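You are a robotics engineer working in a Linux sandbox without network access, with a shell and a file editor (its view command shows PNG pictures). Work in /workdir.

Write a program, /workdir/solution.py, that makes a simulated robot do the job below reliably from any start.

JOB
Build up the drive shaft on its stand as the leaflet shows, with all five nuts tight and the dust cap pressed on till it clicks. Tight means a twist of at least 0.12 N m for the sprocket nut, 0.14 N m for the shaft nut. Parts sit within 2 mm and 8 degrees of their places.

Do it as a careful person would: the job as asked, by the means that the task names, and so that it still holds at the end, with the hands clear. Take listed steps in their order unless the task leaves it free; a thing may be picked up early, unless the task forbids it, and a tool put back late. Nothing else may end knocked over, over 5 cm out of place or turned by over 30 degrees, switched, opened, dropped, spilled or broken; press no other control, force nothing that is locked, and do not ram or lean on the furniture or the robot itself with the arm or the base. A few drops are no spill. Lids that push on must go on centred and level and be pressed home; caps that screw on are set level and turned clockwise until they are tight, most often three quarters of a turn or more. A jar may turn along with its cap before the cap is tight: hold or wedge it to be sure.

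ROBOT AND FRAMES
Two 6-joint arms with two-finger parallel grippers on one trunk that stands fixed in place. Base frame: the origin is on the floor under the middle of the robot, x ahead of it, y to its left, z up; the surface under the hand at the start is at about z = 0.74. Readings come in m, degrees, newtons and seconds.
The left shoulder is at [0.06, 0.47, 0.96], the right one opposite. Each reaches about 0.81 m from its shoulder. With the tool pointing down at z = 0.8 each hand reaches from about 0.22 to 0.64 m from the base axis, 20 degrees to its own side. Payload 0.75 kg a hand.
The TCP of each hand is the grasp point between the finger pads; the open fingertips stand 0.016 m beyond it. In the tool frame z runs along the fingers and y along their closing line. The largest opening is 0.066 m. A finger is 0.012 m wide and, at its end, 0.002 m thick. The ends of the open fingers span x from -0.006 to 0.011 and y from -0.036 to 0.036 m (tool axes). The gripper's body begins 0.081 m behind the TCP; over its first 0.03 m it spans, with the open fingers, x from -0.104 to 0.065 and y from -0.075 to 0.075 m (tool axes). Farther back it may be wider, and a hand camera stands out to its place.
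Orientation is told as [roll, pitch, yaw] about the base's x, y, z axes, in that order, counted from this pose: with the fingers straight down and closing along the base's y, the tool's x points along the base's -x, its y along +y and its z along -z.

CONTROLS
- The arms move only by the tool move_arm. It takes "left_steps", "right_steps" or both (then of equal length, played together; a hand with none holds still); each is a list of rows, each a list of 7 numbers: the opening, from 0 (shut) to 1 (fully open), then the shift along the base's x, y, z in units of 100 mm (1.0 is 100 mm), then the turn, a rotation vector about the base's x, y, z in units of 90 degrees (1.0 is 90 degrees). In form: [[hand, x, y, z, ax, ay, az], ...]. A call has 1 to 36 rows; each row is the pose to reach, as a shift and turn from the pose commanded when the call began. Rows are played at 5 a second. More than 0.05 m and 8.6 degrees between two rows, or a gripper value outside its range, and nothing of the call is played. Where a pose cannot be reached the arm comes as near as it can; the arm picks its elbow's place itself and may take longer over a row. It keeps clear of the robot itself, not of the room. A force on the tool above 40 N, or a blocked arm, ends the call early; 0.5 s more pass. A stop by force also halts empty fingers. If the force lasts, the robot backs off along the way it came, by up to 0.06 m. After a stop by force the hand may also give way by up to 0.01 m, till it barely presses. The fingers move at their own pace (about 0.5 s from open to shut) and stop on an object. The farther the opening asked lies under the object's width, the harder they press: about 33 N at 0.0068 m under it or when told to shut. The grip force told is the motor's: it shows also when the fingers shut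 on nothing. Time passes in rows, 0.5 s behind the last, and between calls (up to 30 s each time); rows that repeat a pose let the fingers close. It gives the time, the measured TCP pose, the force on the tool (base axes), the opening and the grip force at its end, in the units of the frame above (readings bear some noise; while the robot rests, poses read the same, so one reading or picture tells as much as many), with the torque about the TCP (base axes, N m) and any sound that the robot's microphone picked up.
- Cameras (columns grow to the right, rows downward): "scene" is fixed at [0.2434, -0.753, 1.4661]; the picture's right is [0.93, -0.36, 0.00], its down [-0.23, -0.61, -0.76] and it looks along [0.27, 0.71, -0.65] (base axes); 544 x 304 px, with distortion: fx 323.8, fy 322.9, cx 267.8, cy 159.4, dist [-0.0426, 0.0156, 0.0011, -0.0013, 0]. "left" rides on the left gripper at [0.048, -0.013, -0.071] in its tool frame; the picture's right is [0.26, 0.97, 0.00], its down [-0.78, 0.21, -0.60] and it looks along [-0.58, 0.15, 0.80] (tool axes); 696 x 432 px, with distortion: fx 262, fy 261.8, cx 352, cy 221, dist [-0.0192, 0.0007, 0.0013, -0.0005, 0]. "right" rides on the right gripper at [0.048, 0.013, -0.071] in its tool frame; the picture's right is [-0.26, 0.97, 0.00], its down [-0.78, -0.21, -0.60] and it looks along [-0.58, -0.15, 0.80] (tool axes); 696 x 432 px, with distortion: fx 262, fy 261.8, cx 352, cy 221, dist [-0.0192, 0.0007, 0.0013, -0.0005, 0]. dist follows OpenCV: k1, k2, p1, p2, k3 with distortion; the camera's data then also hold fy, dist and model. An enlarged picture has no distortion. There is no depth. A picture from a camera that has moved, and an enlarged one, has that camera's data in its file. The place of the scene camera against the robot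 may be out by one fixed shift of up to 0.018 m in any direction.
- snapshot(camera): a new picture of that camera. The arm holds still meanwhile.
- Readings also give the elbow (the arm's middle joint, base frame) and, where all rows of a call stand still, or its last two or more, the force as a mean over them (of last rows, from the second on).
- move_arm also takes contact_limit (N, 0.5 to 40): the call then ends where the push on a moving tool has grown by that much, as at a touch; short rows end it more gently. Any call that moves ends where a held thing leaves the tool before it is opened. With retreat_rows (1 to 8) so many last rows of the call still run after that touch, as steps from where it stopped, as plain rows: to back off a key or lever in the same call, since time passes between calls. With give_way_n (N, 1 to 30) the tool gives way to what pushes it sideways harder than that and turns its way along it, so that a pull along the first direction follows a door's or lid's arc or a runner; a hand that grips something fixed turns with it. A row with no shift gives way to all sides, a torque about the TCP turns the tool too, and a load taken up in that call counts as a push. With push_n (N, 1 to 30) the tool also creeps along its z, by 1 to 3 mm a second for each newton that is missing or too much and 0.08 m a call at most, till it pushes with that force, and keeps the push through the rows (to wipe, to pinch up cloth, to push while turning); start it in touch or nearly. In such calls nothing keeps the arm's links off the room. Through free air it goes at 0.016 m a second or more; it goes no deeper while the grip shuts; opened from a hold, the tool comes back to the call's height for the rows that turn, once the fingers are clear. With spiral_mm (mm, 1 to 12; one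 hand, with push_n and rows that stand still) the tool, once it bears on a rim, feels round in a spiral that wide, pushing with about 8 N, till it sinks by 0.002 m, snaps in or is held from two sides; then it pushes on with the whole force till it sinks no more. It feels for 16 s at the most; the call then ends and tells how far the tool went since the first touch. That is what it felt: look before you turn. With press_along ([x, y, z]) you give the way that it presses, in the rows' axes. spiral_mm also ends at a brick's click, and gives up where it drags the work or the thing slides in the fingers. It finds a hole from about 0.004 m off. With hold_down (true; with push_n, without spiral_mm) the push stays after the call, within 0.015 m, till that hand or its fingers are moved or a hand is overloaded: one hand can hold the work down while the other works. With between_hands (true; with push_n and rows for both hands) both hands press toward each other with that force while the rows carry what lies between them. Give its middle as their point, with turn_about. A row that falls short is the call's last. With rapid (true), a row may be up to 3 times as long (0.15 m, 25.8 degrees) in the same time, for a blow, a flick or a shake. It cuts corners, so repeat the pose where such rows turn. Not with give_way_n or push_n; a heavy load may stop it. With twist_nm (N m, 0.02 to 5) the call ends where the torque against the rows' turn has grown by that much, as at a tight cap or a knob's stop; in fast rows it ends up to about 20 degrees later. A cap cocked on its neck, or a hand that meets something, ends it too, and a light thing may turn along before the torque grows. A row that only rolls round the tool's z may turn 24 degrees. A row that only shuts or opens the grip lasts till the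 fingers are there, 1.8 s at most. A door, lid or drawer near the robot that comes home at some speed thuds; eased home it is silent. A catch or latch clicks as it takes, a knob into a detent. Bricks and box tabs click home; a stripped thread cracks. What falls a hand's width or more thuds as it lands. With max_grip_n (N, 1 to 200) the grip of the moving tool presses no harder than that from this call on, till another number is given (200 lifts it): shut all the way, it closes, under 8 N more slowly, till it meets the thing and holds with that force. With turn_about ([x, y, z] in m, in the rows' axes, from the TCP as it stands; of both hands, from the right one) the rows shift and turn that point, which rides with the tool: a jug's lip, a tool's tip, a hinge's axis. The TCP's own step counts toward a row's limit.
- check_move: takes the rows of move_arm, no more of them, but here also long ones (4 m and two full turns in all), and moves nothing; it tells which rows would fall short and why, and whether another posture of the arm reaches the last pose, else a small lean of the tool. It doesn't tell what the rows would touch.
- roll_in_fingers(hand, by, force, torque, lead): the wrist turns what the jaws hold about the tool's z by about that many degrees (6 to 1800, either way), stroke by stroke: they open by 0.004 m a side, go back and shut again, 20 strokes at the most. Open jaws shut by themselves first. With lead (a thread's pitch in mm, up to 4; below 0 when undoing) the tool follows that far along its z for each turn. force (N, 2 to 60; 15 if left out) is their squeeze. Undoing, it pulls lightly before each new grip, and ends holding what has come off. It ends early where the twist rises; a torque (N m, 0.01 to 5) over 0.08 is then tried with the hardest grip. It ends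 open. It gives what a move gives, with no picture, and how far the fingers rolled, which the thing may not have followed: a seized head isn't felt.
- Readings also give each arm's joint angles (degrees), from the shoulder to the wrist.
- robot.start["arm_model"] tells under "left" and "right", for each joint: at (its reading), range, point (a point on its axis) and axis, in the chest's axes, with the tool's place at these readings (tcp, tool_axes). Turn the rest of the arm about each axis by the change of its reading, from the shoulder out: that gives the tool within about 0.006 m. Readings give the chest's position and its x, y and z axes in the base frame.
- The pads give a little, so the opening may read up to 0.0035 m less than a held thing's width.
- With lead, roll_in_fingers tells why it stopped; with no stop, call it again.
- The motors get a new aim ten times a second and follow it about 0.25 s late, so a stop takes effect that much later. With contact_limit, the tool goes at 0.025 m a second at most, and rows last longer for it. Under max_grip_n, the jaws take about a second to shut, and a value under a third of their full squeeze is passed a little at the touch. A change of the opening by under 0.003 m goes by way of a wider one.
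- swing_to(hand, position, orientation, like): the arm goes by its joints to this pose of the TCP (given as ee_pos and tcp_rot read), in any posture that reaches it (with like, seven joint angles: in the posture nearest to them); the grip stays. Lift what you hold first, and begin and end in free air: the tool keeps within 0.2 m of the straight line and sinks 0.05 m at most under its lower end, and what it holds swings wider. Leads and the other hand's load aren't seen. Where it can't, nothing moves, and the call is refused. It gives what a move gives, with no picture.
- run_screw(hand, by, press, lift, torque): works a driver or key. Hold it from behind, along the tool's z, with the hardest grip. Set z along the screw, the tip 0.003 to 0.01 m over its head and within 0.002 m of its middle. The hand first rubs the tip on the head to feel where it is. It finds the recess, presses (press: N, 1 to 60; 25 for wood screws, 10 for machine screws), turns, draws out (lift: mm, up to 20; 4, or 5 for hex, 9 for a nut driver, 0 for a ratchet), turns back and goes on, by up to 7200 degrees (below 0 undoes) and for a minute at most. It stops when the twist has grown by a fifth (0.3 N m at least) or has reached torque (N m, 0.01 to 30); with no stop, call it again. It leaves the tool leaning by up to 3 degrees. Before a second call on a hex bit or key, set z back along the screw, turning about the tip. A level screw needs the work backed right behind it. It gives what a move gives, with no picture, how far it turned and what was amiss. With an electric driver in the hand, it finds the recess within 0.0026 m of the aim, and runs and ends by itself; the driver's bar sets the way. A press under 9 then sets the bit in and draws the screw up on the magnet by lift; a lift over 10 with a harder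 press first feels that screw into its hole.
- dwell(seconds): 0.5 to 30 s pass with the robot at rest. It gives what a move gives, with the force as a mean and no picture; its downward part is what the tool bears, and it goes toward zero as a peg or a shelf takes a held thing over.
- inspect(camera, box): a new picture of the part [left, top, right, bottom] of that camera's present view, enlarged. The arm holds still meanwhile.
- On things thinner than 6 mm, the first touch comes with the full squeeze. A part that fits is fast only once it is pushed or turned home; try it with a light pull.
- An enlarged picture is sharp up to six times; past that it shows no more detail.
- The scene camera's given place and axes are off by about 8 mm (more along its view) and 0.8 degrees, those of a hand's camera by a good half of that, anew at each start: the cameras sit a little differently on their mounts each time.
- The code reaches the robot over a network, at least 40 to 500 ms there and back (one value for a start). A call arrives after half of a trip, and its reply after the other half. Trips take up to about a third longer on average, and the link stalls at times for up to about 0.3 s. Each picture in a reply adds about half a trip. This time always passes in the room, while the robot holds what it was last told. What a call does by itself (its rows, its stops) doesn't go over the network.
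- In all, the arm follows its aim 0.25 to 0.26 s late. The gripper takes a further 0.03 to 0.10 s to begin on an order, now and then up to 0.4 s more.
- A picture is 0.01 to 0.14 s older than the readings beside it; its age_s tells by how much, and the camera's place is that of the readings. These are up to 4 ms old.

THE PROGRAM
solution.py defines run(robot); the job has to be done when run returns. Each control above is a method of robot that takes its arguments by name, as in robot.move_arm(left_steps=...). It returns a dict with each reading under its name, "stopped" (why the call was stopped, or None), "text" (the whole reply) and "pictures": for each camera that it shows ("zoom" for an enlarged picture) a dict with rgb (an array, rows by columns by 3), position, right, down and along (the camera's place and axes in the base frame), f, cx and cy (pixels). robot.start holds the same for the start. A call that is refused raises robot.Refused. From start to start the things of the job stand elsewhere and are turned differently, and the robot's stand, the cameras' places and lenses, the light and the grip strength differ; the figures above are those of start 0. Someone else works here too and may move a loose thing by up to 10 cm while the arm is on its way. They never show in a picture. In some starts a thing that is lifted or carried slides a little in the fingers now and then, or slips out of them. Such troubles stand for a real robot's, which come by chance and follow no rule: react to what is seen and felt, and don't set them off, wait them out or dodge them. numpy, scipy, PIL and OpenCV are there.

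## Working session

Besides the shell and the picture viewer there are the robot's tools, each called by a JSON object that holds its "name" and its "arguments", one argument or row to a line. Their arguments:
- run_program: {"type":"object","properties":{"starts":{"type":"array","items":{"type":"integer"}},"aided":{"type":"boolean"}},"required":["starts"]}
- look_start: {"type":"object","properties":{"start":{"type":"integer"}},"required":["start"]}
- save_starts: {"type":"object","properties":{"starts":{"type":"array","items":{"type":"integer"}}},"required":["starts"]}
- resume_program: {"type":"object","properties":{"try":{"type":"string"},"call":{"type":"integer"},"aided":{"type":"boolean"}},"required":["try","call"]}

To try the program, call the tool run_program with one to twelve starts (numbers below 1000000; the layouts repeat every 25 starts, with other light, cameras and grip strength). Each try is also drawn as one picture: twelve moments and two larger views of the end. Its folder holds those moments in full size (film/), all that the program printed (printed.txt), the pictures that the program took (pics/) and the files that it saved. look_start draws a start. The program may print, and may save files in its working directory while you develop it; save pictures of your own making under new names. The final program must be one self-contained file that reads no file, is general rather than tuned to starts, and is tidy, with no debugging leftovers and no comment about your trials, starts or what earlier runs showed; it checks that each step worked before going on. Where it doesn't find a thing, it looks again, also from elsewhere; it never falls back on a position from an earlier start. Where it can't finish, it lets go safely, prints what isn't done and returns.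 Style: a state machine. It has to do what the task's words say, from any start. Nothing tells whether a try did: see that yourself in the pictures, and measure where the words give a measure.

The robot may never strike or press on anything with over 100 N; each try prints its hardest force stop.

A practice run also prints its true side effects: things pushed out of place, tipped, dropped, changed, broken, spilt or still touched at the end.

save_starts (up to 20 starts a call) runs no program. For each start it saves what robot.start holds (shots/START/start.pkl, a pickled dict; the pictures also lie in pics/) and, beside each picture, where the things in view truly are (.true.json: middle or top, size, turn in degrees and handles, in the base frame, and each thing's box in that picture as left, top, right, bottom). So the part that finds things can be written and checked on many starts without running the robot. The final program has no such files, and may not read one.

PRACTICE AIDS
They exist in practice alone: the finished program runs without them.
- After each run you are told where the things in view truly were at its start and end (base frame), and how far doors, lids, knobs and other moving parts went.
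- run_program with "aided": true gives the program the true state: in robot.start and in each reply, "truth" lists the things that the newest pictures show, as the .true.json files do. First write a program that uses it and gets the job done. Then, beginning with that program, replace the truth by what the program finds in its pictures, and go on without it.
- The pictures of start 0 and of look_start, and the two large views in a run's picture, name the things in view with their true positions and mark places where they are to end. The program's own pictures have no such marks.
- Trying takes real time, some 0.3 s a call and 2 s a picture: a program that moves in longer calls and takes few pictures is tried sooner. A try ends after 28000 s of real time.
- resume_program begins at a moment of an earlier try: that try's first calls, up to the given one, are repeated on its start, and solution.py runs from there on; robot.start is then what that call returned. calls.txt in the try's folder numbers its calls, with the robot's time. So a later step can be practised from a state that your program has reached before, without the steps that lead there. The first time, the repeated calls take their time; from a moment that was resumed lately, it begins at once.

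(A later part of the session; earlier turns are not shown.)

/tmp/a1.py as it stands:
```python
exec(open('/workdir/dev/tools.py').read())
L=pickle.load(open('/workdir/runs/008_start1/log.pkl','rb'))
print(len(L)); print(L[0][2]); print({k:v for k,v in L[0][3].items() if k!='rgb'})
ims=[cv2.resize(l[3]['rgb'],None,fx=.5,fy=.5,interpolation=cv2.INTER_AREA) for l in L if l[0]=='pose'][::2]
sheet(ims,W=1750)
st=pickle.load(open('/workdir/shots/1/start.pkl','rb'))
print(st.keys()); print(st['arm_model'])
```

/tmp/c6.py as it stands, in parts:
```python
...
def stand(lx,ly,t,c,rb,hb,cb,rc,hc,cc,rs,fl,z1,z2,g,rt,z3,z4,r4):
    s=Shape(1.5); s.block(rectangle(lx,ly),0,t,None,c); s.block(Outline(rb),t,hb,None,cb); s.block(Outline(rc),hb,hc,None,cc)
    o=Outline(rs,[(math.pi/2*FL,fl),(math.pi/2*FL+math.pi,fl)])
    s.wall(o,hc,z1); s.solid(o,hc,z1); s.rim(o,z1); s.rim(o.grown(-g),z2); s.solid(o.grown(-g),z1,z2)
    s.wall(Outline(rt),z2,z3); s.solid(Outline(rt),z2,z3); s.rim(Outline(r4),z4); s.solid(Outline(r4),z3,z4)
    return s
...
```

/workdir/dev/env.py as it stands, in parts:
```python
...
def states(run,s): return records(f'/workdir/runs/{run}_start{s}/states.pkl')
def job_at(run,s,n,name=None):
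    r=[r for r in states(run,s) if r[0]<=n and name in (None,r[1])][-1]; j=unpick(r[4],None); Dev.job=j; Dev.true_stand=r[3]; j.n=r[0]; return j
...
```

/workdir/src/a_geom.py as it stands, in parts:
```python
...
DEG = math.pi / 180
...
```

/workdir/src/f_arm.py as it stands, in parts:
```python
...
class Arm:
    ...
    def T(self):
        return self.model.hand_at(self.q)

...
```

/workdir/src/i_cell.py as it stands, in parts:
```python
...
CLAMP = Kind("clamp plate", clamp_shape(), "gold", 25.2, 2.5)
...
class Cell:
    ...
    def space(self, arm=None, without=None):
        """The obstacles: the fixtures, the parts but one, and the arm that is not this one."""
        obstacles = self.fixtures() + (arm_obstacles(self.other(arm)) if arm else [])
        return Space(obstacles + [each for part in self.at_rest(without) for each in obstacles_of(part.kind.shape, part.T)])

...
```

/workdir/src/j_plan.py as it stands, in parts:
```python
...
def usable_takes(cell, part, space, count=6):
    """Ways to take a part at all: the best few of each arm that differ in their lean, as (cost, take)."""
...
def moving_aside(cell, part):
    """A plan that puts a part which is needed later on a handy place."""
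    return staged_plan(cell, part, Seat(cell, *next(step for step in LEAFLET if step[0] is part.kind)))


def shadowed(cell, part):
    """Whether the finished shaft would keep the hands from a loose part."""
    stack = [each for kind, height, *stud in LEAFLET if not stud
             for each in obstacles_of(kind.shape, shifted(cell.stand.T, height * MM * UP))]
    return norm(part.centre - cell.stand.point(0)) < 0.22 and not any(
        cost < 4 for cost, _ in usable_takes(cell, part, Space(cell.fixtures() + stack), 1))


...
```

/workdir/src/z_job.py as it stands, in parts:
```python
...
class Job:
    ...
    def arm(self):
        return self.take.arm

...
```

```bash
cd /workdir; cat dev/wrap.py; cat dev/env.py; cat dev/lg.sh; cat dev/ed.py; ls runs | tail -5; ls runs/030* | head -30
```

```text
# ---- dev hooks
import pickle, time, os, io, traceback, resource
np.set_printoptions(precision=1,suppress=True,linewidth=200)
U=np.array([1e3,1e3,1e3,57.3,57.3,57.3])
class Dev: n=0; t=0.0; truth=None; true_stand=None; log=None; t0=time.time(); job=None; shown=0; views=[]
def fmt(a):
    if isinstance(a,(float,np.floating)): return '%.2f'%a
    if isinstance(a,np.ndarray): return '['+' '.join('%.1f'%x for x in a.ravel())+']'
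    return str(a)
def note(*args):
    if Dev.log is None: Dev.log=open('log.txt','w')
    Dev.log.write('%d %.0fs '%(Dev.n,Dev.t)+' '.join(fmt(a) for a in args)+'\n'); Dev.log.flush()
class Spy:
    def __init__(s,robot): s.r=robot; s.start=robot.start; s.Refused=robot.Refused; s.see(robot.start)
    def see(s,r):
        Dev.t=r.get('time_s',Dev.t); t=r.get('truth')
        if t is not None: Dev.truth=t['things'] if isinstance(t,dict) else t
    def __getattr__(s,name):
        def call(**k):
            Dev.n+=1
            r=getattr(s.r,name)(**k); s.see(r)
            if r.get('heard'): note('HEARD',r['heard'])
            if r.get('stopped'): note('STOPPED',r['stopped'])
            return r
        return call
def judge(cell,kind,T):
    if not Dev.truth or Dev.true_stand is None: return ''
    c=(T@kind.middle)[:3,3]-cell.board[:3,3]+Dev.true_stand
    ts=[t for t in Dev.truth if t['name']==kind.name]
    if not ts: return 'no-truth'
    t=min(ts,key=lambda t:norm(np.array(t['centre'])-c)); tilt=math.acos(min(1,abs(T[2,2])))/DEG
    yaw='' if not kind.period or t['tilt']>45 else ' yaw%+.0f'%(wrap(heading(T[:,0])-(t['yaw']+(90 if 'hub' in kind.name or 'nut' in kind.name else 0))*DEG,kind.period)/DEG)
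    return 'err'+fmt((c-t['centre'])*1e3)+' tilt %.0f/%d'%(tilt,t['tilt'])+yaw
def pack(v,**k):
    p={x:y for x,y in v.picture.items() if x!='rgb'}
    return dict(hand=v.arm.hand,q=v.q,T=v.frame.T,mount=v.offset,gap=v.arm.gap,pic=p,n=Dev.n,**k)
def show(tag,view,kind,T,score):
    c=Dev.job.cell
    with open('views.pkl','ab') as f: pickle.dump(pack(view,tag=tag,kind=kind.name,found=T,score=score,stand=c.stand.T,board=c.board,held=view.arm.held and c.parts.index(view.arm.held),hold=view.arm.hold,parts=[(p.kind.name,p.T,p.mounted) for p in c.parts],truth=Dev.truth),f)
    if score<0.45 and Dev.shown<40:
        Dev.shown+=1; im=view.rgb.copy(); b=Body(kind.shape,Frame(T))
        for p in visible_edges(view,b,[b])[1]: cv2.circle(im,tuple(int(round(x*16)) for x in p),14,(255,0,255),-1,cv2.LINE_AA,4)
        cv2.imwrite('o_%04d_%s.jpg'%(Dev.n,tag),im[...,::-1])
def peek(cell,arm,seat):
    if seat.kind is SPROCKET_NUT or cell.mounted(SPROCKET): return
    centre=cell.stand.point(0.16); view=arm.look(centre,0.035)
    group=[(SHAFT,cell.stand.T,True)]+[(p.kind.shape,p.T,False) for p in cell.parts if p.mounted]
    hiding=[Body(arm.held.kind.shape,Frame(arm.T@arm.hold),None,False,1.0*MM)]
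    score,moved=fit_group(view,group,hiding,centre,1.5*MM,(0,)); b=Body(SHAFT,Frame(moved@cell.stand.T))
    note('peek',score,agreement([view],b,[b]+hiding)[1],(carry(moved,centre)-centre)*1e3,heading(moved[:,0])/DEG)
    show('peek',view,seat.kind,arm.T@arm.hold,1.0)
class Pick(pickle.Pickler):
    def persistent_id(s,o):
        if isinstance(o,Spy): return ('robot',)
        if isinstance(o,Kind): return ('kind',o.name)
        if isinstance(o,type) and globals().get(o.__name__) is o: return ('class',o.__name__)
        if isinstance(o,type) and o.__name__=='Refused': return ('refused',)
        if isinstance(o,BaseException): return ('none',)
        if isinstance(o,np.ndarray) and o.ndim==3 and o.dtype==np.uint8: return ('rgb',o.shape)
def unpick(data,robot):
    class Un(pickle.Unpickler):
        def persistent_load(s,p):
            if p[0]=='kind': return next(st[0] for st in LEAFLET if st[0].name==p[1])
            return robot if p[0]=='robot' else globals()[p[1]] if p[0]=='class' else getattr(robot,'Refused',Trouble) if p[0]=='refused' else np.zeros(p[1],np.uint8) if p[0]=='rgb' else None
    return Un(io.BytesIO(data)).load()
def records(path):
    out=[]
    with open(path,'rb') as f:
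        while f.peek(1): out.append(pickle.load(f))
    return out
def enter(job,state):
    Dev.job=job
    if Dev.t>LIMIT: raise RuntimeError('dev time limit')
    note('==',state.__name__,job.done,'real %.0f cpu %.0f rss %d'%(time.time()-Dev.t0,time.process_time(),resource.getrusage(0).ru_maxrss//1024))
    if state.__name__ in ('plan','pick','carry','screw','align','check','mount'):
        known=job.seat and job.seat.known
        if job.seat: job.seat.known={}
        b=io.BytesIO(); Pick(b).dump(job)
        if job.seat: job.seat.known=known
        with open('states.pkl','ab') as f: pickle.dump((Dev.n,state.__name__,job.done,Dev.true_stand,b.getvalue()),f)
def blame(trouble):
    note('TROUBLE',type(trouble).__name__,trouble,'@',' '.join('%s:%d'%(f.name,f.lineno) for f in traceback.extract_tb(trouble.__traceback__)[1:]))
RESUME=None; UNTIL=None; LIMIT=2300
def run(robot):
    robot=Spy(robot)
    try:
        if RESUME:
            Dev.n,name,_,Dev.true_stand,data=[r for r in records(RESUME[0]+'/states.pkl') if r[:2]==RESUME[1:]][0]
            job=unpick(data,robot); job.calibrate=getattr(job,name)
        else:
            w=[t['centre'] for t in Dev.truth or [] if 'washer' in t['name']]
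            Dev.true_stand=np.array([w[0][0]+.16,w[0][1]+.17,.751]) if w else None
            job=Job(robot)
        if UNTIL:
            plan=job.plan; job.plan=functools.wraps(plan)(lambda: None if job.done>=UNTIL else plan()); Pick.persistent_id=(lambda old: lambda s,o: ('none',) if getattr(o,'__wrapped__',None) else old(s,o))(Pick.persistent_id)
        job.run()
    except Exception:
        note('CRASH',traceback.format_exc()); print('CRASH',traceback.format_exc()[-400:])
    note('END real %.0f cpu %.0f'%(time.time()-Dev.t0,time.process_time()))
import sys,os,glob,pickle,json,re
from PIL import Image
for f in sorted(glob.glob('/workdir/src/[a-z]_*.py')): exec(compile(open(f).read(),f,'exec'))
exec(compile(open('/workdir/dev/wrap.py').read(),'wrap','exec'))
KINDS={s[0].name:s[0] for s in LEAFLET}
QUIET=True
def note(*a):
    if not QUIET: print(' '.join(fmt(x) for x in a))
def show(*a): pass
def states(run,s): return records(f'/workdir/runs/{run}_start{s}/states.pkl')
def job_at(run,s,n,name=None):
    r=[r for r in states(run,s) if r[0]<=n and name in (None,r[1])][-1]; j=unpick(r[4],None); Dev.job=j; Dev.true_stand=r[3]; j.n=r[0]; return j
def log_of(run,s): return [(int(l.split()[0]),l.split()[2],l.strip()) for l in open(f'/workdir/runs/{run}_start{s}/log.txt') if re.match(r'\d+ \d+s ',l)]
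def vecs(l): return [np.array(v.split(),float) for v in re.findall(r'\[([-\d. ]+)\]',l)]
def views_of(run,s): return records(f'/workdir/runs/{run}_start{s}/views.pkl')
def revive(job,d):
    c=job.cell; a=c.arms[d['hand']]; c.stand.T=d['stand']; c.parts=[Part(KINDS[n],T) for n,T,m in d['parts']]
    for p,(n,T,m) in zip(c.parts,d['parts']): p.mounted=m
    for b in c.arms.values(): b.held=None
    a.held=None if d['held'] is None else c.parts[d['held']]; a.hold=d['hold']; a.q=d['q']; a.gap=d['gap']; Dev.truth=d['truth']; p=dict(d['pic'])
    v=View(p,Frame(d['T']),d['mount']) if 'rgb' in p else View(dict(p,rgb=np.array(Image.open(d['path']).convert('RGB'))),Frame(d['T']),d['mount'])
    v.arm,v.q,v.fingers,v.picture=a,d['q'],a.fingers(v.frame),p; return v
def overlay(view,bodies,hiding=(),sc=1):
    im=cv2.resize(view.rgb,None,fx=sc,fy=sc,interpolation=cv2.INTER_AREA); cols=[(255,0,255),(0,255,255),(255,255,0),(0,255,0),(255,128,0)]
    for k,b in enumerate(bodies):
        for p in visible_edges(view,b,[*bodies,*hiding])[1]: cv2.circle(im,tuple(int(round(x)) for x in ((p+0.5)*sc-0.5)*16),13,cols[k%5],-1,cv2.LINE_AA,4)
    return im
def sheet(ims,out='/tmp/m.png',W=1500,labels=None):
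    x=y=rh=0;pos=[];w=0
    for i in ims:
        if x+i.shape[1]>W and x>0: x=0;y+=rh;rh=0
        pos.append((x,y)); x+=i.shape[1]; rh=max(rh,i.shape[0]); w=max(w,x)
    M=np.zeros((y+rh,w,3),np.uint8)
    for k,(i,(x,y)) in enumerate(zip(ims,pos)):
        M[y:y+i.shape[0],x:x+i.shape[1]]=i
        if labels: cv2.putText(M,str(labels[k]),(x+3,y+14),0,0.5,(255,255,0),1,cv2.LINE_AA)
    Image.fromarray(M).save(out)
def views_of(run,s):
    base=f'/workdir/runs/{run}_start{s}'; V=records(base+'/views.pkl'); calls=[l.split()[-1] for l in open(base+'/calls.txt')]
    pics=[p for p in sorted(glob.glob(base+'/pics/*.png'),key=lambda p:int(os.path.basename(p).split('_')[0])) if not os.path.basename(p).startswith('000')]
    for d in V: d['path']=pics[sum(c in('inspect','snapshot') for c in calls[:d['n']])-1-max(0,sum(c in('inspect','snapshot') for c in calls)-len(pics))]
    return V
def view_at(run,s,n,tag=None):
    d=[d for d in views_of(run,s) if d['n']==n and tag in (None,d['tag'])][-1]; j=job_at(run,s,n); return j,d,revive(j,d)
def montage(items,sc=.7,W=1500):
    ims=[];labs=[]
    for run,s,n,tag in items:
        j,d,v=view_at(run,s,n,tag); ims.append(overlay(v,[Body(KINDS[d['kind']].shape,Frame(d['found']))],[],sc)[::-1,::-1].copy()); labs.append(f"{s}/{n} {d['tag']} {d['score']:.2f}")
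    sheet(ims,labels=labs,W=W)
#!/bin/sh
# dev/lg.sh run start from to
awk -v a=$3 -v b=$4 '$1>=a && $1<=b && $3!="=="' /workdir/runs/$1_start$2/log.txt | sed 's/ @.*//; s/\([0-9]\)\.00/\1/g; s/^\([0-9]*\) [0-9]*s /\1 /' | cut -c1-${5:-150}
def sub(path,a,b,n=1):
    path='/workdir/'+path; s=open(path).read(); assert a in s,(path,a); open(path,'w').write(s.replace(a,b,n))
def between(path,a,b,new):
    path='/workdir/'+path; s=open(path).read(); i=s.index(a); j=s.index(b,i) if b else len(s); open(path,'w').write(s[:i]+new+s[j:])
030_start55
030_start56
030_start57
030_start58
030_start59
runs/030_start50:
calls.txt
film
film.png
log.txt
o_0598_mounted.jpg
o_0600_mounted.jpg
o_0604_mounted.jpg
o_0608_mounted.jpg
o_0612_mounted.jpg
o_0688_hold.jpg
o_0691_hold.jpg
o_0692_wheel.jpg
o_0695_hold.jpg
o_0696_wheel.jpg
o_0708_hold.jpg
o_0711_hold.jpg
o_0714_hold.jpg
o_0717_hold.jpg
o_0720_hold.jpg
o_0721_wheel.jpg
o_0732_mounted.jpg
pics
printed.txt
solution.py
states.pkl
views.pkl

runs/030_start51:
calls.txt
```

```bash
cd /workdir; cat dev/mock.py; nproc; free -g
```

```text
# runs the whole state machine on a kinematic stand-in, with the picture fits replaced by the expected answer
import sys,os,glob,pickle
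for f in sorted(glob.glob('/workdir/src/[a-z]_*.py')): exec(compile(open(f).read(),f,'exec'))
exec(compile(open('/workdir/dev/wrap.py').read(),'wrap','exec'))
KINDS={s[0].name:s[0] for s in LEAFLET}
S=int(sys.argv[1]); os.makedirs(f'/tmp/mock{S}',exist_ok=True); os.chdir(f'/tmp/mock{S}')
for f in glob.glob('*'): os.remove(f)
D=pickle.load(open(f'/workdir/runs/029_start{S}/survey.pkl','rb'))
class Fake:
    class Refused(Exception): pass
    def __init__(s):
        s.start=pickle.load(open('/workdir/shots/0/start.pkl','rb')); s.q={h:read_joints(s.start,h) for h in SIDES}; s.aim={h:read_hand(s.start,h)@inv(TCP_TO_HAND) for h in SIDES}; s.gap={h:.066 for h in SIDES}; s.t=0; s.sq={h:0 for h in SIDES}
    def reply(s,**k):
        r=dict(stopped=None,text='',time_s=s.t,**k)
        for h in SIDES:
            T=chain(h,s.q[h])[0]@inv(TCP_TO_HAND); side=-SIDES[h]
            r.update({h+'_ee_pos':T[:3,3],h+'_tcp_rot':Rotation.from_matrix(T[:3,:3]@TOOL_DOWN).as_euler('xyz',degrees=True),h+'_joint angles':np.insert(s.q[h]/DEG*[side,1,1,side,1,side],2,0),h+'_finger_gap':s.gap[h],h+'_grasp_force':s.sq[h],h+'_ft_force':[0,0,0],h+'_wrist_torque':[0,0,0]})
        return r
    def move_arm(s,rapid=False,**k):
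        (h,rows),=k.items(); h=h[:-6]; o=s.aim[h]; last=np.zeros(6); assert 0<len(rows)<=36; job=Dev.job; extra={}
        for r in rows:
            assert 0<=r[0]<=1 and all(type(x) in (float,np.float64) for x in r)
            T=nudged(o,np.array(r[1:])/([10]*3+[2/math.pi]*3)); d=difference(T,s.aim[h]); assert norm(d[:3])<.05*(3 if rapid else 1) and norm(d[3:])<8.6*DEG*(3 if rapid else 1),d
            s.aim[h]=T; q=solve_joints(h,T@TCP_TO_HAND)
            if q is None: note('MOCK unreachable row')
            else:
                if np.abs(q-s.q[h]).max()>35*DEG: note('MOCK jump',(q-s.q[h])/DEG)
                s.q[h]=np.clip(s.q[h],q-STICKING,q+STICKING)
            s.t+=.2
        s.t+=.8; gap=rows[-1][0]*.066; a=job.cell.arms[h]; H=a.model.hand_at(s.q[h])
        p=a.held or min(job.cell.parts,key=lambda p:norm(p.centre-H[:3,3]),default=None)
        s.gap[h],s.sq[h]=gap,0
        if p and (a.held or norm(p.centre-H[:3,3])<.025) and gap<p.kind.width:
            s.gap[h],s.sq[h]=p.kind.width-.001,30
            if p.kind in THREADS and p.mounted and p.T[2,3]<job.seat.final+1e-5:
                s.tight=getattr(s,'tight',0)+1; s.gap[h]+=.002*(s.tight%4==0)
            if p.kind is CAP and (H@a.hold)[2,3]<job.seat.final-.002: extra['heard']='snap'
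        return s.reply(**extra)
    def picture(s,h):
        T=chain(h,s.q[h])[0]@nominal_mount(h); s.t+=.3
        return dict(s.start['pictures'][h],position=T[:3,3],right=T[:3,0],down=T[:3,1],along=T[:3,2])
    def snapshot(s,camera): return dict(pictures={camera:s.picture(camera)})
    def inspect(s,camera,box): return dict(pictures={'zoom':s.picture(camera)})
def sight(self,view,doubt,guess=None):
    self.T=shifted(D['stand'],(MAT_TOP-D['stand'][2,3])*UP); view.arm.model=ArmModel(view.arm.hand,D['arms'][view.arm.hand][1]); return True
Stand.sight=sight
def find_parts(c,views,spots,fallen=False):
    if not c.parts: c.parts=[Part(KINDS[n],levelled(c,KINDS[n],shifted(T,-.0011*UP))) for n,T in pickle.load(open(f'/workdir/dev/found{S}.pkl','rb'))]
    else: c.parts+=[Part(p.kind,p.T) for p in c.doubted[-1:]]
real_fit=fit
def fit(views,bodies,reaches,ties=()): real_fit(views,bodies,reaches[:0])
def agreement(views,body,bodies,tolerance=0): return .7,100
_fs=fit_shape
def fit_shape(kind,T,*a): _fs(kind,T,*a); return T,.7
def fit_group(view,group,*a): return .7,np.eye(4)
if len(sys.argv)>2: exec(sys.argv[2])
run(Fake())
2
               total        used        free      shared  buff/cache   available
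Mem:               3           0           3           0           0           3
Swap:              0           0           0
```

```bash
cd /workdir; cat dev/a1.py; OMP_NUM_THREADS=1 python3 dev/a1.py 030 56 50 2>&1 | cut -c1-190
```

```text
import re,sys
for s in sys.argv[2:]:
    L=open(f'runs/{sys.argv[1]}_start{s}/log.txt').read().split('\n'); plan=hold=peek=top=''; print('#',s); n=0
    for i,l in enumerate(L):
        w=l.split()
        if len(w)<3: continue
        if w[2]=='plan': m=re.match(r'\S+ \S+ plan (.*?) [\d.]+ (\w)\w+ (\S+)',l); plan=m[1].split()[-1][:5]+' '+m[2]+m[3][:-3]; n=0
        if w[2]=='hold': hold=l[l.find('err')+3:l.find(' tilt')]
        if w[2]=='peek': peek=' '.join(w[3:4]+w[5:8])
        if w[2]=='top': top=' '.join(w[3:5])
        if w[2:4]==['==','mount'] and int(w[4])<10 and n==0:
            n+=1; out=[]
            for m in L[i+1:]:
                v=m.split()
                if v[2]=='lower': out.append('%.0f'%float(v[6]))
                if v[2]=='ease': out.append('e')
                if v[2]=='TROUBLE': out.append('X')
                if v[2]=='==': break
            print(w[0],plan,'pk',peek,'err',hold,'top',top,''.join(x if x in 'eX' else ' '+x for x in out))
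# 56
76 beari l50 pk 0.47 [-1.2 0.7 0.6] err [-0.7 0.4 -0.5] top [-0.3 -0.4  -2 7ee 5e 4e
109 space l35 pk 0.48 [-1.0 0.9 0.5] err [-0.7 1.5 -0.1] top [-0.5 0.7  3 4e 7ee 5e
137 hub l50 pk 0.39 [-0.1 1.4 0.9] err [-0.4 1.0 0.1] top [-0.2 -0.2  0 0 2 1
157 disc l40 pk 0.00 [0.0 0.0 0.0] err [-0.5 1.3 -0.3] top [0.1 0.7  1 0 2 1
178 plate l40 pk 0.42 [-0.6 0.6 0.5] err [-1.2 1.0 0.4] top [0.5 -0.0  0 1 3 2
199 space l35 pk 0.46 [-0.8 1.2 0.5] err [-0.6 1.3 0.0] top [-0.7 -0.1  2 3 4e
225 beari l30 pk 0.55 [-0.8 1.4 0.8] err [-0.4 1.2 -0.1] top [-0.3 -1.3  2 7ee 10eeeX
264 space l30 pk 0.44 [-1.0 1.3 0.7] err [-1.1 1.3 0.2] top [0.3 0.5  -1 6ee 22eeeX
301 hub r35 pk 0.32 [-0.3 -0.7 -0.0] err [0.4 -0.6 -0.4] top [0.5 0.2  10eeeeX
333 sproc r35 pk 0.00 [0.0 0.0 0.0] err [-0.1 -0.7 0.2] top [-0.5 -0.6  3 5e 3
# 50
77 beari l50 pk 0.50 [-0.0 1.1 -0.3] err [0.1 1.3 -0.7] top [-0.7 -0.3  4e 10eeeX
120 space l35 pk 0.56 [-0.2 1.3 0.4] err [-0.1 1.5 -0.1] top [0.2 -0.5  3 8eeeX
171 hub l40 pk 0.58 [-1.1 0.7 1.0] err [-0.9 0.8 -0.1] top [-0.7 -0.3  -2 2 1 3
188 disc l40 pk 0.00 [0.0 0.0 0.0] err [-0.2 0.6 -0.3] top [0.5 -0.1  0 1 1 2
206 plate l50 pk 0.52 [-0.2 0.9 0.1] err [-0.6 1.1 0.0] top [-0.7 -0.2  -0 5eeeX
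240 space l40 pk 0.53 [-0.2 1.4 0.5] err [-0.1 0.9 0.3] top [0.6 0.6  4e 8eeeX
294 beari l35 pk 0.56 [-0.5 1.0 0.7] err [-0.1 0.7 -0.2] top [0.0 -0.1  -2 -1 0
312 space l30 pk 0.51 [-0.5 0.8 0.5] err [-0.7 0.8 -0.1] top [0.4 -0.0  -2 0 -0
332 hub r35 pk 0.37 [0.4 -0.6 0.0] err [-0.4 -1.1 -0.0] top [-0.5 0.2  0 0 0
356 sproc r40 pk 0.00 [0.0 0.0 0.0] err [0.1 -0.5 -0.1] top [1.0 1.0  6ee 10eeeeeeeX
```

```bash
cd /workdir; dev/lg.sh 030 56 0 215 130 | grep -v 'found\|sight' | head -120
```

```text
63 plan ball bearing 1.60 left 50 [381.6 348.7 757.0] None
66 seen 0.72 [0.4 -0.3 0.0 0.0 0.0 -0.0] err[4.2 2.4 0.0] tilt 0/0
67 down [-1.3 -0.2 0.4 0.1 0.3 -0.4] [-3.5 -0.6 2.6]
67 settled [-1.3 -0.2 0.4 0.1 0.3 -0.4]
68 closed 38.90 20.10 [-0.5 -0.6 0.5 -0.1 0.2 -0.2]
70 hold 0.70 [1.0 0.1 0.9 -0.2 0.4 0.2] 38.90 err[4.1 2.5 -0.5] tilt 1/0
70 carry 0.38
73 hold 0.61 [0.1 -0.0 -0.0 0.1 0.1 -0.1] 38.90 err[-0.7 0.4 -0.5] tilt 1/1
74 peek 0.47 130 [-1.2 0.7 0.6] 0.22
76 top [-0.3 -0.4 0.3 -0.1 -0.3 0.2]
77 lower 135 [-0.2 -0.8 -2.1 0.3 0.2 0.4] [-0.3 -0.2 1.6]
78 lower 116 [2.1 0.2 6.9 0.3 -0.4 0.2] [-2.9 0.8 7.8]
79 ease 0 -1.48 [-2.5 2.8 6.7]
80 ease 6 -4.19 [-5.2 9.2 4.4]
82 lower 54 [1.9 1.4 5.4 -0.0 -0.7 0.2] [2.8 -0.2 4.1]
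83 ease 0 -3.52 [-2.0 5.9 3.3]
85 lower 0.50 [2.2 1.6 4.5 0.1 -0.8 0.1] [-2.0 5.9 3.3]
86 ease 0 -3.87 [-1.0 2.5 4.0]
90 mounted 0.64 [-0.3 0.7 -0.4 -0.1 -0.1 -0.0] 27.58 err[-0.3 0.7 -0.4] tilt 0/0
90 plan short spacer 0.90 left 35 [284.3 181.9 751.7] None
93 seen 0.70 [0.2 -0.3 0.0 -0.1 -1.0 -0.1] err[2.7 3.5 -0.3] tilt 34/34
94 down [-1.2 1.1 2.8 0.5 0.8 -0.2] [1.3 -0.8 2.0]
96 settled [-0.4 0.7 1.1 0.4 0.3 -0.2]
97 closed 24 19.80 [-0.6 -0.1 1.0 0.2 0.4 -0.3]
99 hold 0.69 [0.0 0.1 1.5 -0.2 0.3 0.1] 24 err[2.1 2.4 -0.9] tilt 35/35
99 carry 0.30
101 hold 0.68 [0.1 0.0 0.1 0.0 -0.0 -0.0] 24 err[-0.7 1.5 -0.1] tilt 1/1
102 peek 0.48 170 [-1.0 0.9 0.5] -0.94
109 top [-0.5 0.7 0.0 0.1 0.2 -0.0]
110 lower 123 [-0.5 -0.4 2.7 -0.2 0.1 0.3] [0.6 -1.0 2.0]
111 lower 104 [0.6 0.6 3.9 -0.4 -0.2 0.2] [0.6 -1.2 2.4]
112 ease 0 -3.46 [0.1 -0.8 6.3]
114 lower 42 [0.5 0.5 6.6 -0.4 -0.4 -0.0] [-0.3 2.6 5.8]
115 ease 0 -2.21 [-9.5 9.9 5.3]
116 ease 6 -4.25 [-7.2 10.5 2.0]
118 lower 0.50 [0.4 0.4 4.7 -0.5 -0.6 0.3] [-2.0 3.1 4.5]
119 ease 0 -5.09 [-11.8 13.2 6.5]
123 mounted 0.72 [-0.6 0.8 -0.2 -0.2 -0.3 -0.0] 39.82 err[-0.6 0.8 -0.2] tilt 0/0
123 plan red disc hub 0.86 left 50 [648.8 94.4 758.7] None
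125 seen 0.56 [-0.6 1.1 0.1 0.2 0.1 0.2] err[1.4 -0.6 -0.2] tilt 13/13 yaw+1
126 down [1.5 0.7 4.4 -0.2 -0.3 -0.1] [-4.0 1.3 3.3]
128 settled [0.5 0.6 -0.7 -0.1 -0.1 0.0]
129 closed 27.10 19.60 [0.3 0.2 -0.3 -0.1 0.3 -0.1]
131 hold 0.54 [-0.4 0.1 -0.4 -0.7 -0.4 -0.5] 26.90 err[1.2 0.1 0.4] tilt 13/13 yaw+0
131 carry 0.38
133 hold 0.56 [0.0 0.0 -0.0 -0.0 0.0 -0.0] 26.90 err[-0.4 1.0 0.1] tilt 1/0 yaw-1
134 peek 0.39 67 [-0.1 1.4 0.9] -2.85
137 top [-0.2 -0.2 0.6 -0.2 -0.1 -0.2]
138 lower 111 [-1.0 1.3 0.2 -0.0 -0.3 -0.2] [1.8 -0.5 1.8]
139 lower 92 [-0.5 0.6 0.5 0.3 -0.4 -0.3] [1.1 -0.3 1.7]
140 lower 30 [-0.4 0.9 1.5 0.2 -0.5 -0.5] [2.1 -2.1 2.6]
141 lower 0.50 [-0.3 0.2 1.2 0.5 -0.3 -0.6] [-5.1 4.0 1.1]
144 mounted 0.55 [0.2 0.6 -0.6 0.0 -0.1 0.7] 51.41 err[0.1 0.6 -0.6] tilt 0/0 yaw-1
144 plan brake disc 0.52 left 40 [571.9 318.3 758.5] None
146 seen 0.67 [-0.2 0.2 0.0 0.0 0.0 -0.1] err[3.8 0.5 0.5] tilt 0/0 yaw-1
147 down [-2.6 0.0 0.4 0.0 0.8 -0.3] [-1.8 0.3 2.9]
149 settled [0.5 0.5 -0.0 0.3 -0.1 0.1]
150 closed 45.20 20.10 [0.4 0.1 0.0 0.3 -0.1 -0.1]
152 hold 0.62 [-0.2 0.1 0.8 -0.1 -0.4 -0.5] 45.20 err[4.1 0.7 -1.0] tilt 0/0 yaw-1
152 carry 0.15
154 hold 0.60 [0.0 -0.0 0.0 -0.0 0.0 -0.0] 45.20 err[-0.5 1.3 -0.3] tilt 1/1 yaw-1
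155 peek 0 0 [0.0 0.0 0.0] 0
157 top [0.1 0.7 -1.1 0.5 -0.0 0.1]
158 lower 104 [-0.2 -0.6 1.4 -0.1 -0.0 0.1] [0.7 -0.4 0.0]
159 lower 85 [0.5 0.2 0.4 -0.1 0.1 -0.1] [0.9 -0.7 -0.4]
160 lower 23 [-0.6 0.1 2.0 -0.3 0.0 -0.3] [0.4 0.2 -0.1]
161 lower 0.50 [-0.8 -0.4 0.8 -0.3 0.2 -0.4] [0.4 0.9 0.0]
164 mounted 0.66 [-0.1 0.1 -0.4 0.1 -0.0 -0.3] 58.63 err[-0.2 1.1 0.1] tilt 0/0 yaw-0
164 plan clamp plate 0.71 left 40 [335.5 -84.2 756.9] None
166 seen 0.58 [0.1 1.0 0.0 0.0 0.0 0.0] err[-1.3 2.7 -0.1] tilt 0/0
167 down [1.6 -1.5 2.6 -0.6 -0.1 -0.1] [-3.4 5.9 2.9]
169 settled [1.7 1.1 -0.4 -0.1 -0.1 -0.1]
170 closed 25 20.20 [0.7 1.5 -1.0 0.3 -0.1 -0.3]
172 hold 0.62 [0.0 0.1 -0.6 0.4 0.1 -0.4] 25 err[-1.6 3.4 -0.6] tilt 1/1
172 carry 0.05
174 hold 0.62 [0.1 -0.0 -0.1 -0.0 0.2 0.0] 25 err[-1.2 1.0 0.4] tilt 1/1
175 peek 0.42 133 [-0.6 0.6 0.5] -0.78
178 top [0.5 -0.0 0.7 0.1 0.0 0.1]
179 lower 89 [-0.3 -0.6 0.2 -0.1 0.0 -0.0] [0.4 -2.5 1.9]
180 lower 70 [-0.2 0.9 0.7 -0.1 -0.2 -0.1] [0.1 -0.9 2.8]
181 lower 8 [-0.4 0.6 3.0 -0.3 -0.3 -0.3] [0.7 -1.5 2.8]
182 lower 0.50 [-0.5 0.2 1.8 -0.3 -0.3 0.0] [-6.5 7.9 4.4]
185 mounted 0.54 [-0.2 0.7 -0.6 -0.0 0.5 -0.0] 73.45 err[-0.1 0.7 -0.7] tilt 0/0
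185 plan long spacer 0.96 left 35 [271.1 133.6 751.0] None
187 seen 0.76 [0.1 -0.2 0.0 0.0 0.0 -0.0] err[1.4 3.3 0.0] tilt 0/0
188 down [2.1 2.1 -0.2 0.4 0.2 -0.4] [0.8 -0.2 2.4]
192 settled [0.5 0.9 -0.3 -0.1 -0.3 0.2]
193 closed 23.90 19.90 [0.2 1.0 -0.4 -0.2 -0.4 -0.1]
195 hold 0.79 [-0.8 0.1 1.1 0.3 0.0 -0.2] 23.90 err[1.6 3.3 -0.7] tilt 0/0
195 carry 0.19
197 hold 0.72 [0.1 0.0 0.1 -0.0 0.1 0.0] 23.90 err[-0.6 1.3 0.0] tilt 1/1
198 peek 0.46 168 [-0.8 1.2 0.5] -0.49
199 top [-0.7 -0.1 -1.9 -0.1 0.1 0.2]
200 lower 77 [-0.1 2.4 2.4 0.0 0.1 0.1] [0.9 -0.6 3.3]
201 lower 58 [-0.5 1.0 3.0 -0.0 -0.2 -0.2] [1.6 -1.6 2.8]
202 lower 0.50 [-0.8 0.5 4.0 -0.3 -0.6 -0.4] [2.2 -1.6 3.3]
203 ease 0 -4.64 [-8.9 8.8 3.6]
207 mounted 0.69 [0.3 0.8 -0.5 -0.1 -0.1 0.0] 85.47 err[-0.7 0.8 -0.5] tilt 0/0
207 plan ball bearing 0.33 left 30 [375.8 172.9 757.0] None
209 seen 0.68 [-0.6 0.3 0.0 0.0 0.0 -0.0] err[1.4 2.1 0.0] tilt 0/0
210 down [-2.2 1.4 -1.1 0.2 -0.1 -0.3] [-2.5 -0.9 6.6]
212 settled [-0.8 -0.9 -0.7 -0.2 -0.1 -0.1]
213 closed 38.10 20 [-0.1 -0.6 -0.4 -0.1 -0.3 -0.1]
215 hold 0.64 [-1.0 0.1 0.3 0.3 0.2 -0.2] 38.10 err[1.6 2.3 -0.2] tilt 0/0
215 carry 0.03
```

```bash
cd /workdir; grep -n 'wrench' runs/030_start5*/log.txt | sed 's/runs.030_start//; s/.log.txt:[0-9]*:/ /' | cut -c1-70 | column -c 200; dev/lg.sh 030 56 360 470 125 | grep -v 'found\|sight' | head -90
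```

```text
361 wheel 0.54 [-0.5 -0.7 0.2] 0.76
361 mounted 0.59 [1.0 1.6 -0.6 -0.1 -0.1 21.6] 148.89 err[0.5 -1.4 -0.5] tilt 0/0 yaw+29
361 wrench left 35 60 3 10.20
365 wheel 0.48 [0.2 0.3 -0.9] 0.75
365 mounted 0.55 [0.1 1.8 0.8 0.3 -0.1 -0.2] 149.72 err[0.3 -0.3 -0.7] tilt 0/0 yaw+29
369 spin 32 943.18 16.40 15.30 0.07 [-11.4 6.5 1.9] [-0.7 -0.1 2.5]
370 spin 24 823.18 16.40 15.30 0.11 [-10.9 7.3 -0.3] [-1.5 0.7 1.3]
371 spin 24 703.18 16.40 14.90 0.12 [-9.3 6.2 0.0] [-1.1 1.6 -0.0]
372 spin 24 583.18 16.40 15.60 0.11 [-10.8 7.3 0.2] [-0.8 0.0 2.4]
373 spin 24 463.18 16.40 14.40 0.10 [-11.4 8.0 0.3] [-0.9 0.1 0.9]
374 spin 24 343.18 16.40 15.10 0.09 [-11.4 7.9 1.8] [-1.1 0.0 0.8]
375 spin 24 223.18 16.40 14.80 0.08 [-11.5 8.4 0.2] [-0.8 -0.1 1.1]
376 spin 24 103.18 16.30 20.50 0.12 [-10.6 6.0 0.1] [-0.5 0.0 2.4]
377 spin 12 43.18 16.40 15 0.07 [-5.0 3.5 -0.1] [-0.9 -0.3 -0.0]
379 wheel 0.53 [-0.0 1.0 -0.2] -5.54
379 mounted 0.56 [-0.3 -2.3 -0.4 1.0 0.9 -0.3] 145.61 err[-0.1 0.2 -0.2] tilt 1/0 yaw+30
379 round None 6.18 3.25 2.89
380 spin 24 705.13 16.30 14.60 0.09 [-13.7 10.2 2.1] [-1.5 -0.3 2.5]
381 spin 24 585.13 16.20 18.70 0.11 [-10.7 7.3 -0.4] [-0.8 1.8 0.2]
382 spin 24 465.13 16.30 14.60 0.09 [-12.1 8.4 0.8] [-1.4 0.2 1.0]
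383 spin 24 345.13 16.30 14.70 0.12 [-11.3 6.6 1.0] [-1.1 0.3 1.9]
384 spin 24 225.13 16.30 14.90 0.08 [-9.1 7.0 0.6] [-1.5 -0.1 1.3]
385 spin 24 105.13 16.30 15.70 0.08 [-12.4 8.0 0.2] [-1.4 0.3 1.2]
386 spin 12 45.13 16.30 15.10 0.10 [-10.4 6.8 0.0] [-1.0 1.9 1.1]
388 wheel 0.55 [-0.1 1.0 -0.3] 0.51
388 mounted 0.56 [-0.0 -1.3 -0.0 0.3 -0.2 0.4] 142.89 err[-0.0 0.1 -0.0] tilt 2/0 yaw+30
388 round None 2.89 0.73 0.71
389 grip -0.43 16.50 14.90 -0.05
390 step 14.68 16.50 14.80 0.04 [10.1 -9.7 0.0]
391 step 29.78 16.50 14.80 0.01 [9.7 -9.2 -0.3]
392 step 44.89 16.50 14.90 0.05 [-8.2 6.8 0.2]
393 step 60 16.50 14.90 0.08 [-9.4 5.9 0.3]
394 grip 0 16.50 14.50 0.04
395 step 15 16.50 14.90 0.05 [8.1 -8.6 -0.4]
396 step 30 16.50 14.30 -0.03 [10.9 -9.6 0.3]
397 step 45 16.50 14.70 0.06 [-10.2 6.4 -1.3]
398 step 60 16.50 15.20 0.09 [-9.5 6.5 -1.1]
399 grip 0 16.50 14.50 -0.09
400 step 15 16.50 14.60 0.03 [8.3 -9.1 0.7]
401 step 30 16.50 15.10 0.02 [9.1 -9.5 0.4]
402 step 45 16.50 14.30 0.06 [-11.2 7.0 0.0]
403 step 60 16.50 14.70 0.10 [-11.5 7.7 0.5]
404 grip 0 16.40 20.40 -0.02
405 step 15 16.40 20.10 0.03 [8.5 -10.9 0.4]
406 step 30 16.40 19.70 0.04 [10.5 -9.2 -0.6]
407 step 45 16.40 20.10 0.04 [-6.9 6.2 0.5]
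408 step 60 16.40 19.50 0.08 [-8.2 5.0 -0.7]
409 grip 0 16.50 14.60 0.04
410 step 15 16.50 15 0.04 [10.4 -10.7 -0.7]
411 step 30 16.50 14.60 0 [9.5 -8.0 -2.0]
412 step 45 16.50 14.40 0.11 [-9.6 7.6 -0.1]
413 step 60 16.60 14.50 0.24 [-8.5 4.2 -1.3]
414 grip 0 16.30 20.10 0.01
415 step 15 16.80 20.30 0.28 [8.8 -9.6 0.1]
416 step 30 18.10 19.80 0.25 [7.8 -7.0 -3.5]
418 wheel 0.51 [0.5 0.3 -0.7] 0.42
418 mounted 0.64 [-0.7 -0.8 0.7 -1.2 -0.7 25.0] 142.73 err[-0.2 1.2 0.5] tilt 0/0 yaw+29
418 round wedged 0.71 0 0.59
419 plan sprocket nut 0.54 right 30 [364.6 -314.1 763.4] None
422 seen 0.63 [-0.2 0.2 0.0 0.0 0.0 0.2] err[-3.4 0.9 0.4] tilt 0/0 yaw+29
423 down [0.9 -0.6 1.4 -0.6 0.0 0.2] [-1.1 -0.5 2.4]
424 settled [0.2 -0.5 -0.4 -0.4 0.3 0.3]
425 closed 16.60 19.90 [0.2 -0.4 -0.7 -0.4 0.3 0.3]
427 hold 0.64 [-1.1 -0.3 -0.2 0.6 -0.5 1.1] 16.60 err[-3.8 1.0 0.4] tilt 1/0 yaw+29
427 carry 0
429 hold 0.61 [0.3 0.0 -0.2 0.5 0.3 1.1] 16.60 err[0.3 0.3 0.0] tilt 2/2 yaw+29
430 wheel 0.45 [0.3 -0.8 -0.3] -0.13
436 top [0.5 0.6 0.9 -0.0 -0.2 0.2]
437 lower 0.50 [-0.5 1.2 0.2 -0.0 0.1 0.2] [-0.4 -0.5 4.0]
438 pressed [-0.0 2.7 0.3 0.4 -0.1 -0.0] [1.0 0.3 10.7]
439 turned [1.2 2.8 6.4 1.0 -1.2 0.2] [-7.3 -10.7 2.3] [0.2 0.1 0.1]
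443 wheel 0.46 [0.4 -1.2 0.1] -1.10
443 mounted 0.67 [-0.1 0.6 0.7 0.1 -1.3 22.1] 150.22 err[0.0 -0.3 0.7] tilt 1/0 yaw+30
443 wrench left 35 120 3 10.20
447 wheel 0.57 [0.1 -0.1 0.2] 3.43
447 mounted 0.60 [0.0 -1.8 -0.7 -0.6 1.3 3.1] 149.55 err[-0.8 1.6 0.1] tilt 0/0 yaw+30
451 spin 29 897.54 16.50 14.80 0.13 [-9.3 5.3 1.7] [-0.9 -0.7 1.0]
452 spin 36 657.54 16.40 20.40 0.13 [-8.1 5.8 2.0] [-0.9 -2.1 2.0]
453 spin 36 417.54 16.30 20.50 0.13 [-8.8 5.7 2.1] [-0.3 -1.1 1.2]
454 spin 36 177.54 16.30 19.50 0.12 [-8.2 5.6 1.6] [0.2 -0.0 1.5]
455 spin 18 57.54 16.30 15 0.13 [-9.1 4.7 2.1] [-1.1 -0.9 1.2]
457 wheel 0.52 [0.1 0.5 -0.8] -1.59
457 mounted 0.59 [-0.1 -1.0 -0.0 0.3 -0.5 1.2] 145.91 err[-0.1 0.9 -0.5] tilt 0/0 yaw-29
457 round None 6.04 3.15 3.13
458 spin 36 668.05 16.40 19.90 0.13 [-8.5 5.2 2.1] [0.1 -1.7 1.7]
459 spin 36 428.05 16.40 19 0.12 [-8.7 5.2 2.8] [-0.5 -1.0 0.9]
460 spin 36 188.05 16.50 14.70 0.13 [-9.4 5.8 2.7] [-0.1 -0.8 1.2]
461 spin 18 68.05 16.50 14.80 0.13 [-9.4 6.3 1.1] [-0.4 -0.1 0.4]
463 wheel 0.52 [-0.0 0.6 -0.9] -0.35
463 mounted 0.62 [-0.1 -0.3 0.2 0.3 0.2 0.8] 143.17 err[-0.1 1.6 -0.3] tilt 0/0 yaw-30bash: column: command not found
```

```bash
cd /workdir; grep -H 'wrench' runs/030_start5*/log.txt | sed 's/runs.030_start//; s/.log.txt:/ /' | awk '{printf "%s/%s %s %d/%d +%d | ", $1,$2,substr($5,1,1),$6,$7,$8} END {print ""}'; dev/lg.sh 030 58 0 2000 118 | awk '/wrench/{c++} c==1' | head -30
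```

```text
50/457 l 35/60 +3 | 50/555 l 35/120 +3 | 51/377 l 30/120 +3 | 51/438 l 20/120 +0 | 51/493 l 20/120 +3 | 52/446 l 35/60 +3 | 52/527 l 35/120 +3 | 52/607 l 35/120 +3 | 52/629 l 35/120 +3 | 56/361 l 35/60 +3 | 56/443 l 35/120 +3 | 56/510 l 39/120 +3 | 56/661 r 30/60 +0 | 56/690 r 30/60 +0 | 56/762 l 35/60 +0 | 57/479 l 35/60 +3 | 57/509 l 35/60 +3 | 57/634 l 35/120 +3 | 57/697 l 35/120 +3 | 57/717 l 35/120 +3 | 58/474 l 30/60 +3 | 59/342 l 35/60 +3 | 59/519 l 35/120 +3 | 59/693 l 35/120 +3 | 
474 wrench left 30 60 3 11.64
477 wheel 0.53 [-0.8 1.0 -0.5] 0.03
477 mounted 0.64 [0.9 1.7 0.5 0.1 -0.2 0.6] 149.53 err[0.0 -0.3 -0.5] tilt 1/0 yaw+30
482 spin 24 974.84 16.50 28.10 0.09 [-10.8 6.3 0.6] [-0.7 2.1 -4.7]
483 spin 24 854.84 16.50 26.60 0.05 [-9.0 4.2 -0.1] [-0.9 2.8 -5.5]
484 spin 24 734.84 16.50 27.90 0.09 [-8.6 4.5 0.8] [-0.8 3.0 -5.0]
485 spin 24 614.84 16.50 27.70 0.14 [-9.6 4.7 0.4] [-1.3 2.4 -4.9]
486 spin 24 494.84 16.50 27.80 0.06 [-10.6 6.7 0.2] [-1.4 1.8 -4.1]
487 spin 24 374.84 11.20 0 0.07 [-10.6 6.5 -1.3] [-2.3 2.0 -5.4]
488 spin 24 254.84 11.20 0 0.07 [-11.3 5.0 -1.2] [-0.4 3.3 -5.5]
489 spin 24 134.84 11.20 0.10 0.06 [-10.5 5.7 -0.9] [-3.0 1.9 -6.7]
490 spin 24 14.84 11.20 0.10 0.03 [-9.4 5.1 -0.2] [-2.1 1.3 -5.9]
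492 wheel 0.07 [2.4 -0.5 0.2] -1.09
492 TROUBLE Trouble the sprocket is not seen in its place
494 wheel 0.06 [1.3 1.0 -0.4] 2.68
494 TROUBLE Trouble the sprocket is not seen in its place
496 END real 2211 cpu 81
```

```bash
cd /workdir; cat > /tmp/d53.py <<'E'
exec(open('/workdir/dev/env.py').read())
import time
print([(r[0],r[1],r[2]) for r in states('030',53) if r[1]=='plan'])
j=job_at('030',53,160,'plan'); c=j.cell; print(j.n,j.done,c.stand.T[:3,3])
for p in c.parts: print(p.kind.name,p.mounted,p.vetted,(p.centre*1e3).round(),round(math.acos(p.T[2,2])/DEG))
p=next(p for p in c.parts if p.kind is CLAMP)
t=time.time(); print('shadowed',shadowed(c,p),time.time()-t)
print([(round(k,2),t.arm.hand,round(t.lean/DEG)) for k,t in usable_takes(c,p,c.space())])
print(moving_aside(c,p)[0],time.time()-t)
E
OMP_NUM_THREADS=1 python3 /tmp/d53.py; dev/lg.sh 030 53 120 200 110 | grep -i 'plan\|trouble\|found' | head
```

```text
[(34, 'plan', 0), (63, 'plan', 0), (67, 'plan', 0), (90, 'plan', 1), (119, 'plan', 2), (121, 'plan', 2), (162, 'plan', 3), (189, 'plan', 4), (189, 'plan', 4), (196, 'plan', 4), (225, 'plan', 4), (254, 'plan', 4), (283, 'plan', 4), (312, 'plan', 4)]
121 2 [ 0.5 -0.   0.8]
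brake disc False True [561. 190. 758.] 0
blue sprocket hub False True [303. -93. 762.] 0
red disc hub False False [421. 114. 762.] 0
chain sprocket False True [ 568. -321.  758.] 0
ball bearing False True [388. 224. 757.] 0
ball bearing True False [496. -39. 785.] 0
clamp plate False False [633.  13. 754.] 25
dust cap False False [405.  22. 762.] 0
shaft washer False False [ 336. -209.  760.] 0
long spacer False False [272.  67. 751.] 0
short spacer True False [496. -39. 797.] 0
sprocket nut False False [ 445. -355.  763.] 0
short spacer False False [263. 178. 746.] 0
sprocket nut False False [ 261. -369.  749.] 92
sprocket nut False False [ 387. -273.  763.] 0
sprocket nut False False [ 386. -422.  749.] 89
shaft nut False False [ 260. -283.  745.] 0
shadowed True 0.1197500228881836
[]
inf 0.5111095905303955
121 plan red disc hub 0.61 right 35 [420.8 114.0 762.0] None
140 TROUBLE Caught the red disc hub sticks on its way down
162 plan brake disc 0.50 left 45 [560.8 190.3 758.5] None
189 TROUBLE Lost the clamp plate is not where it was
```

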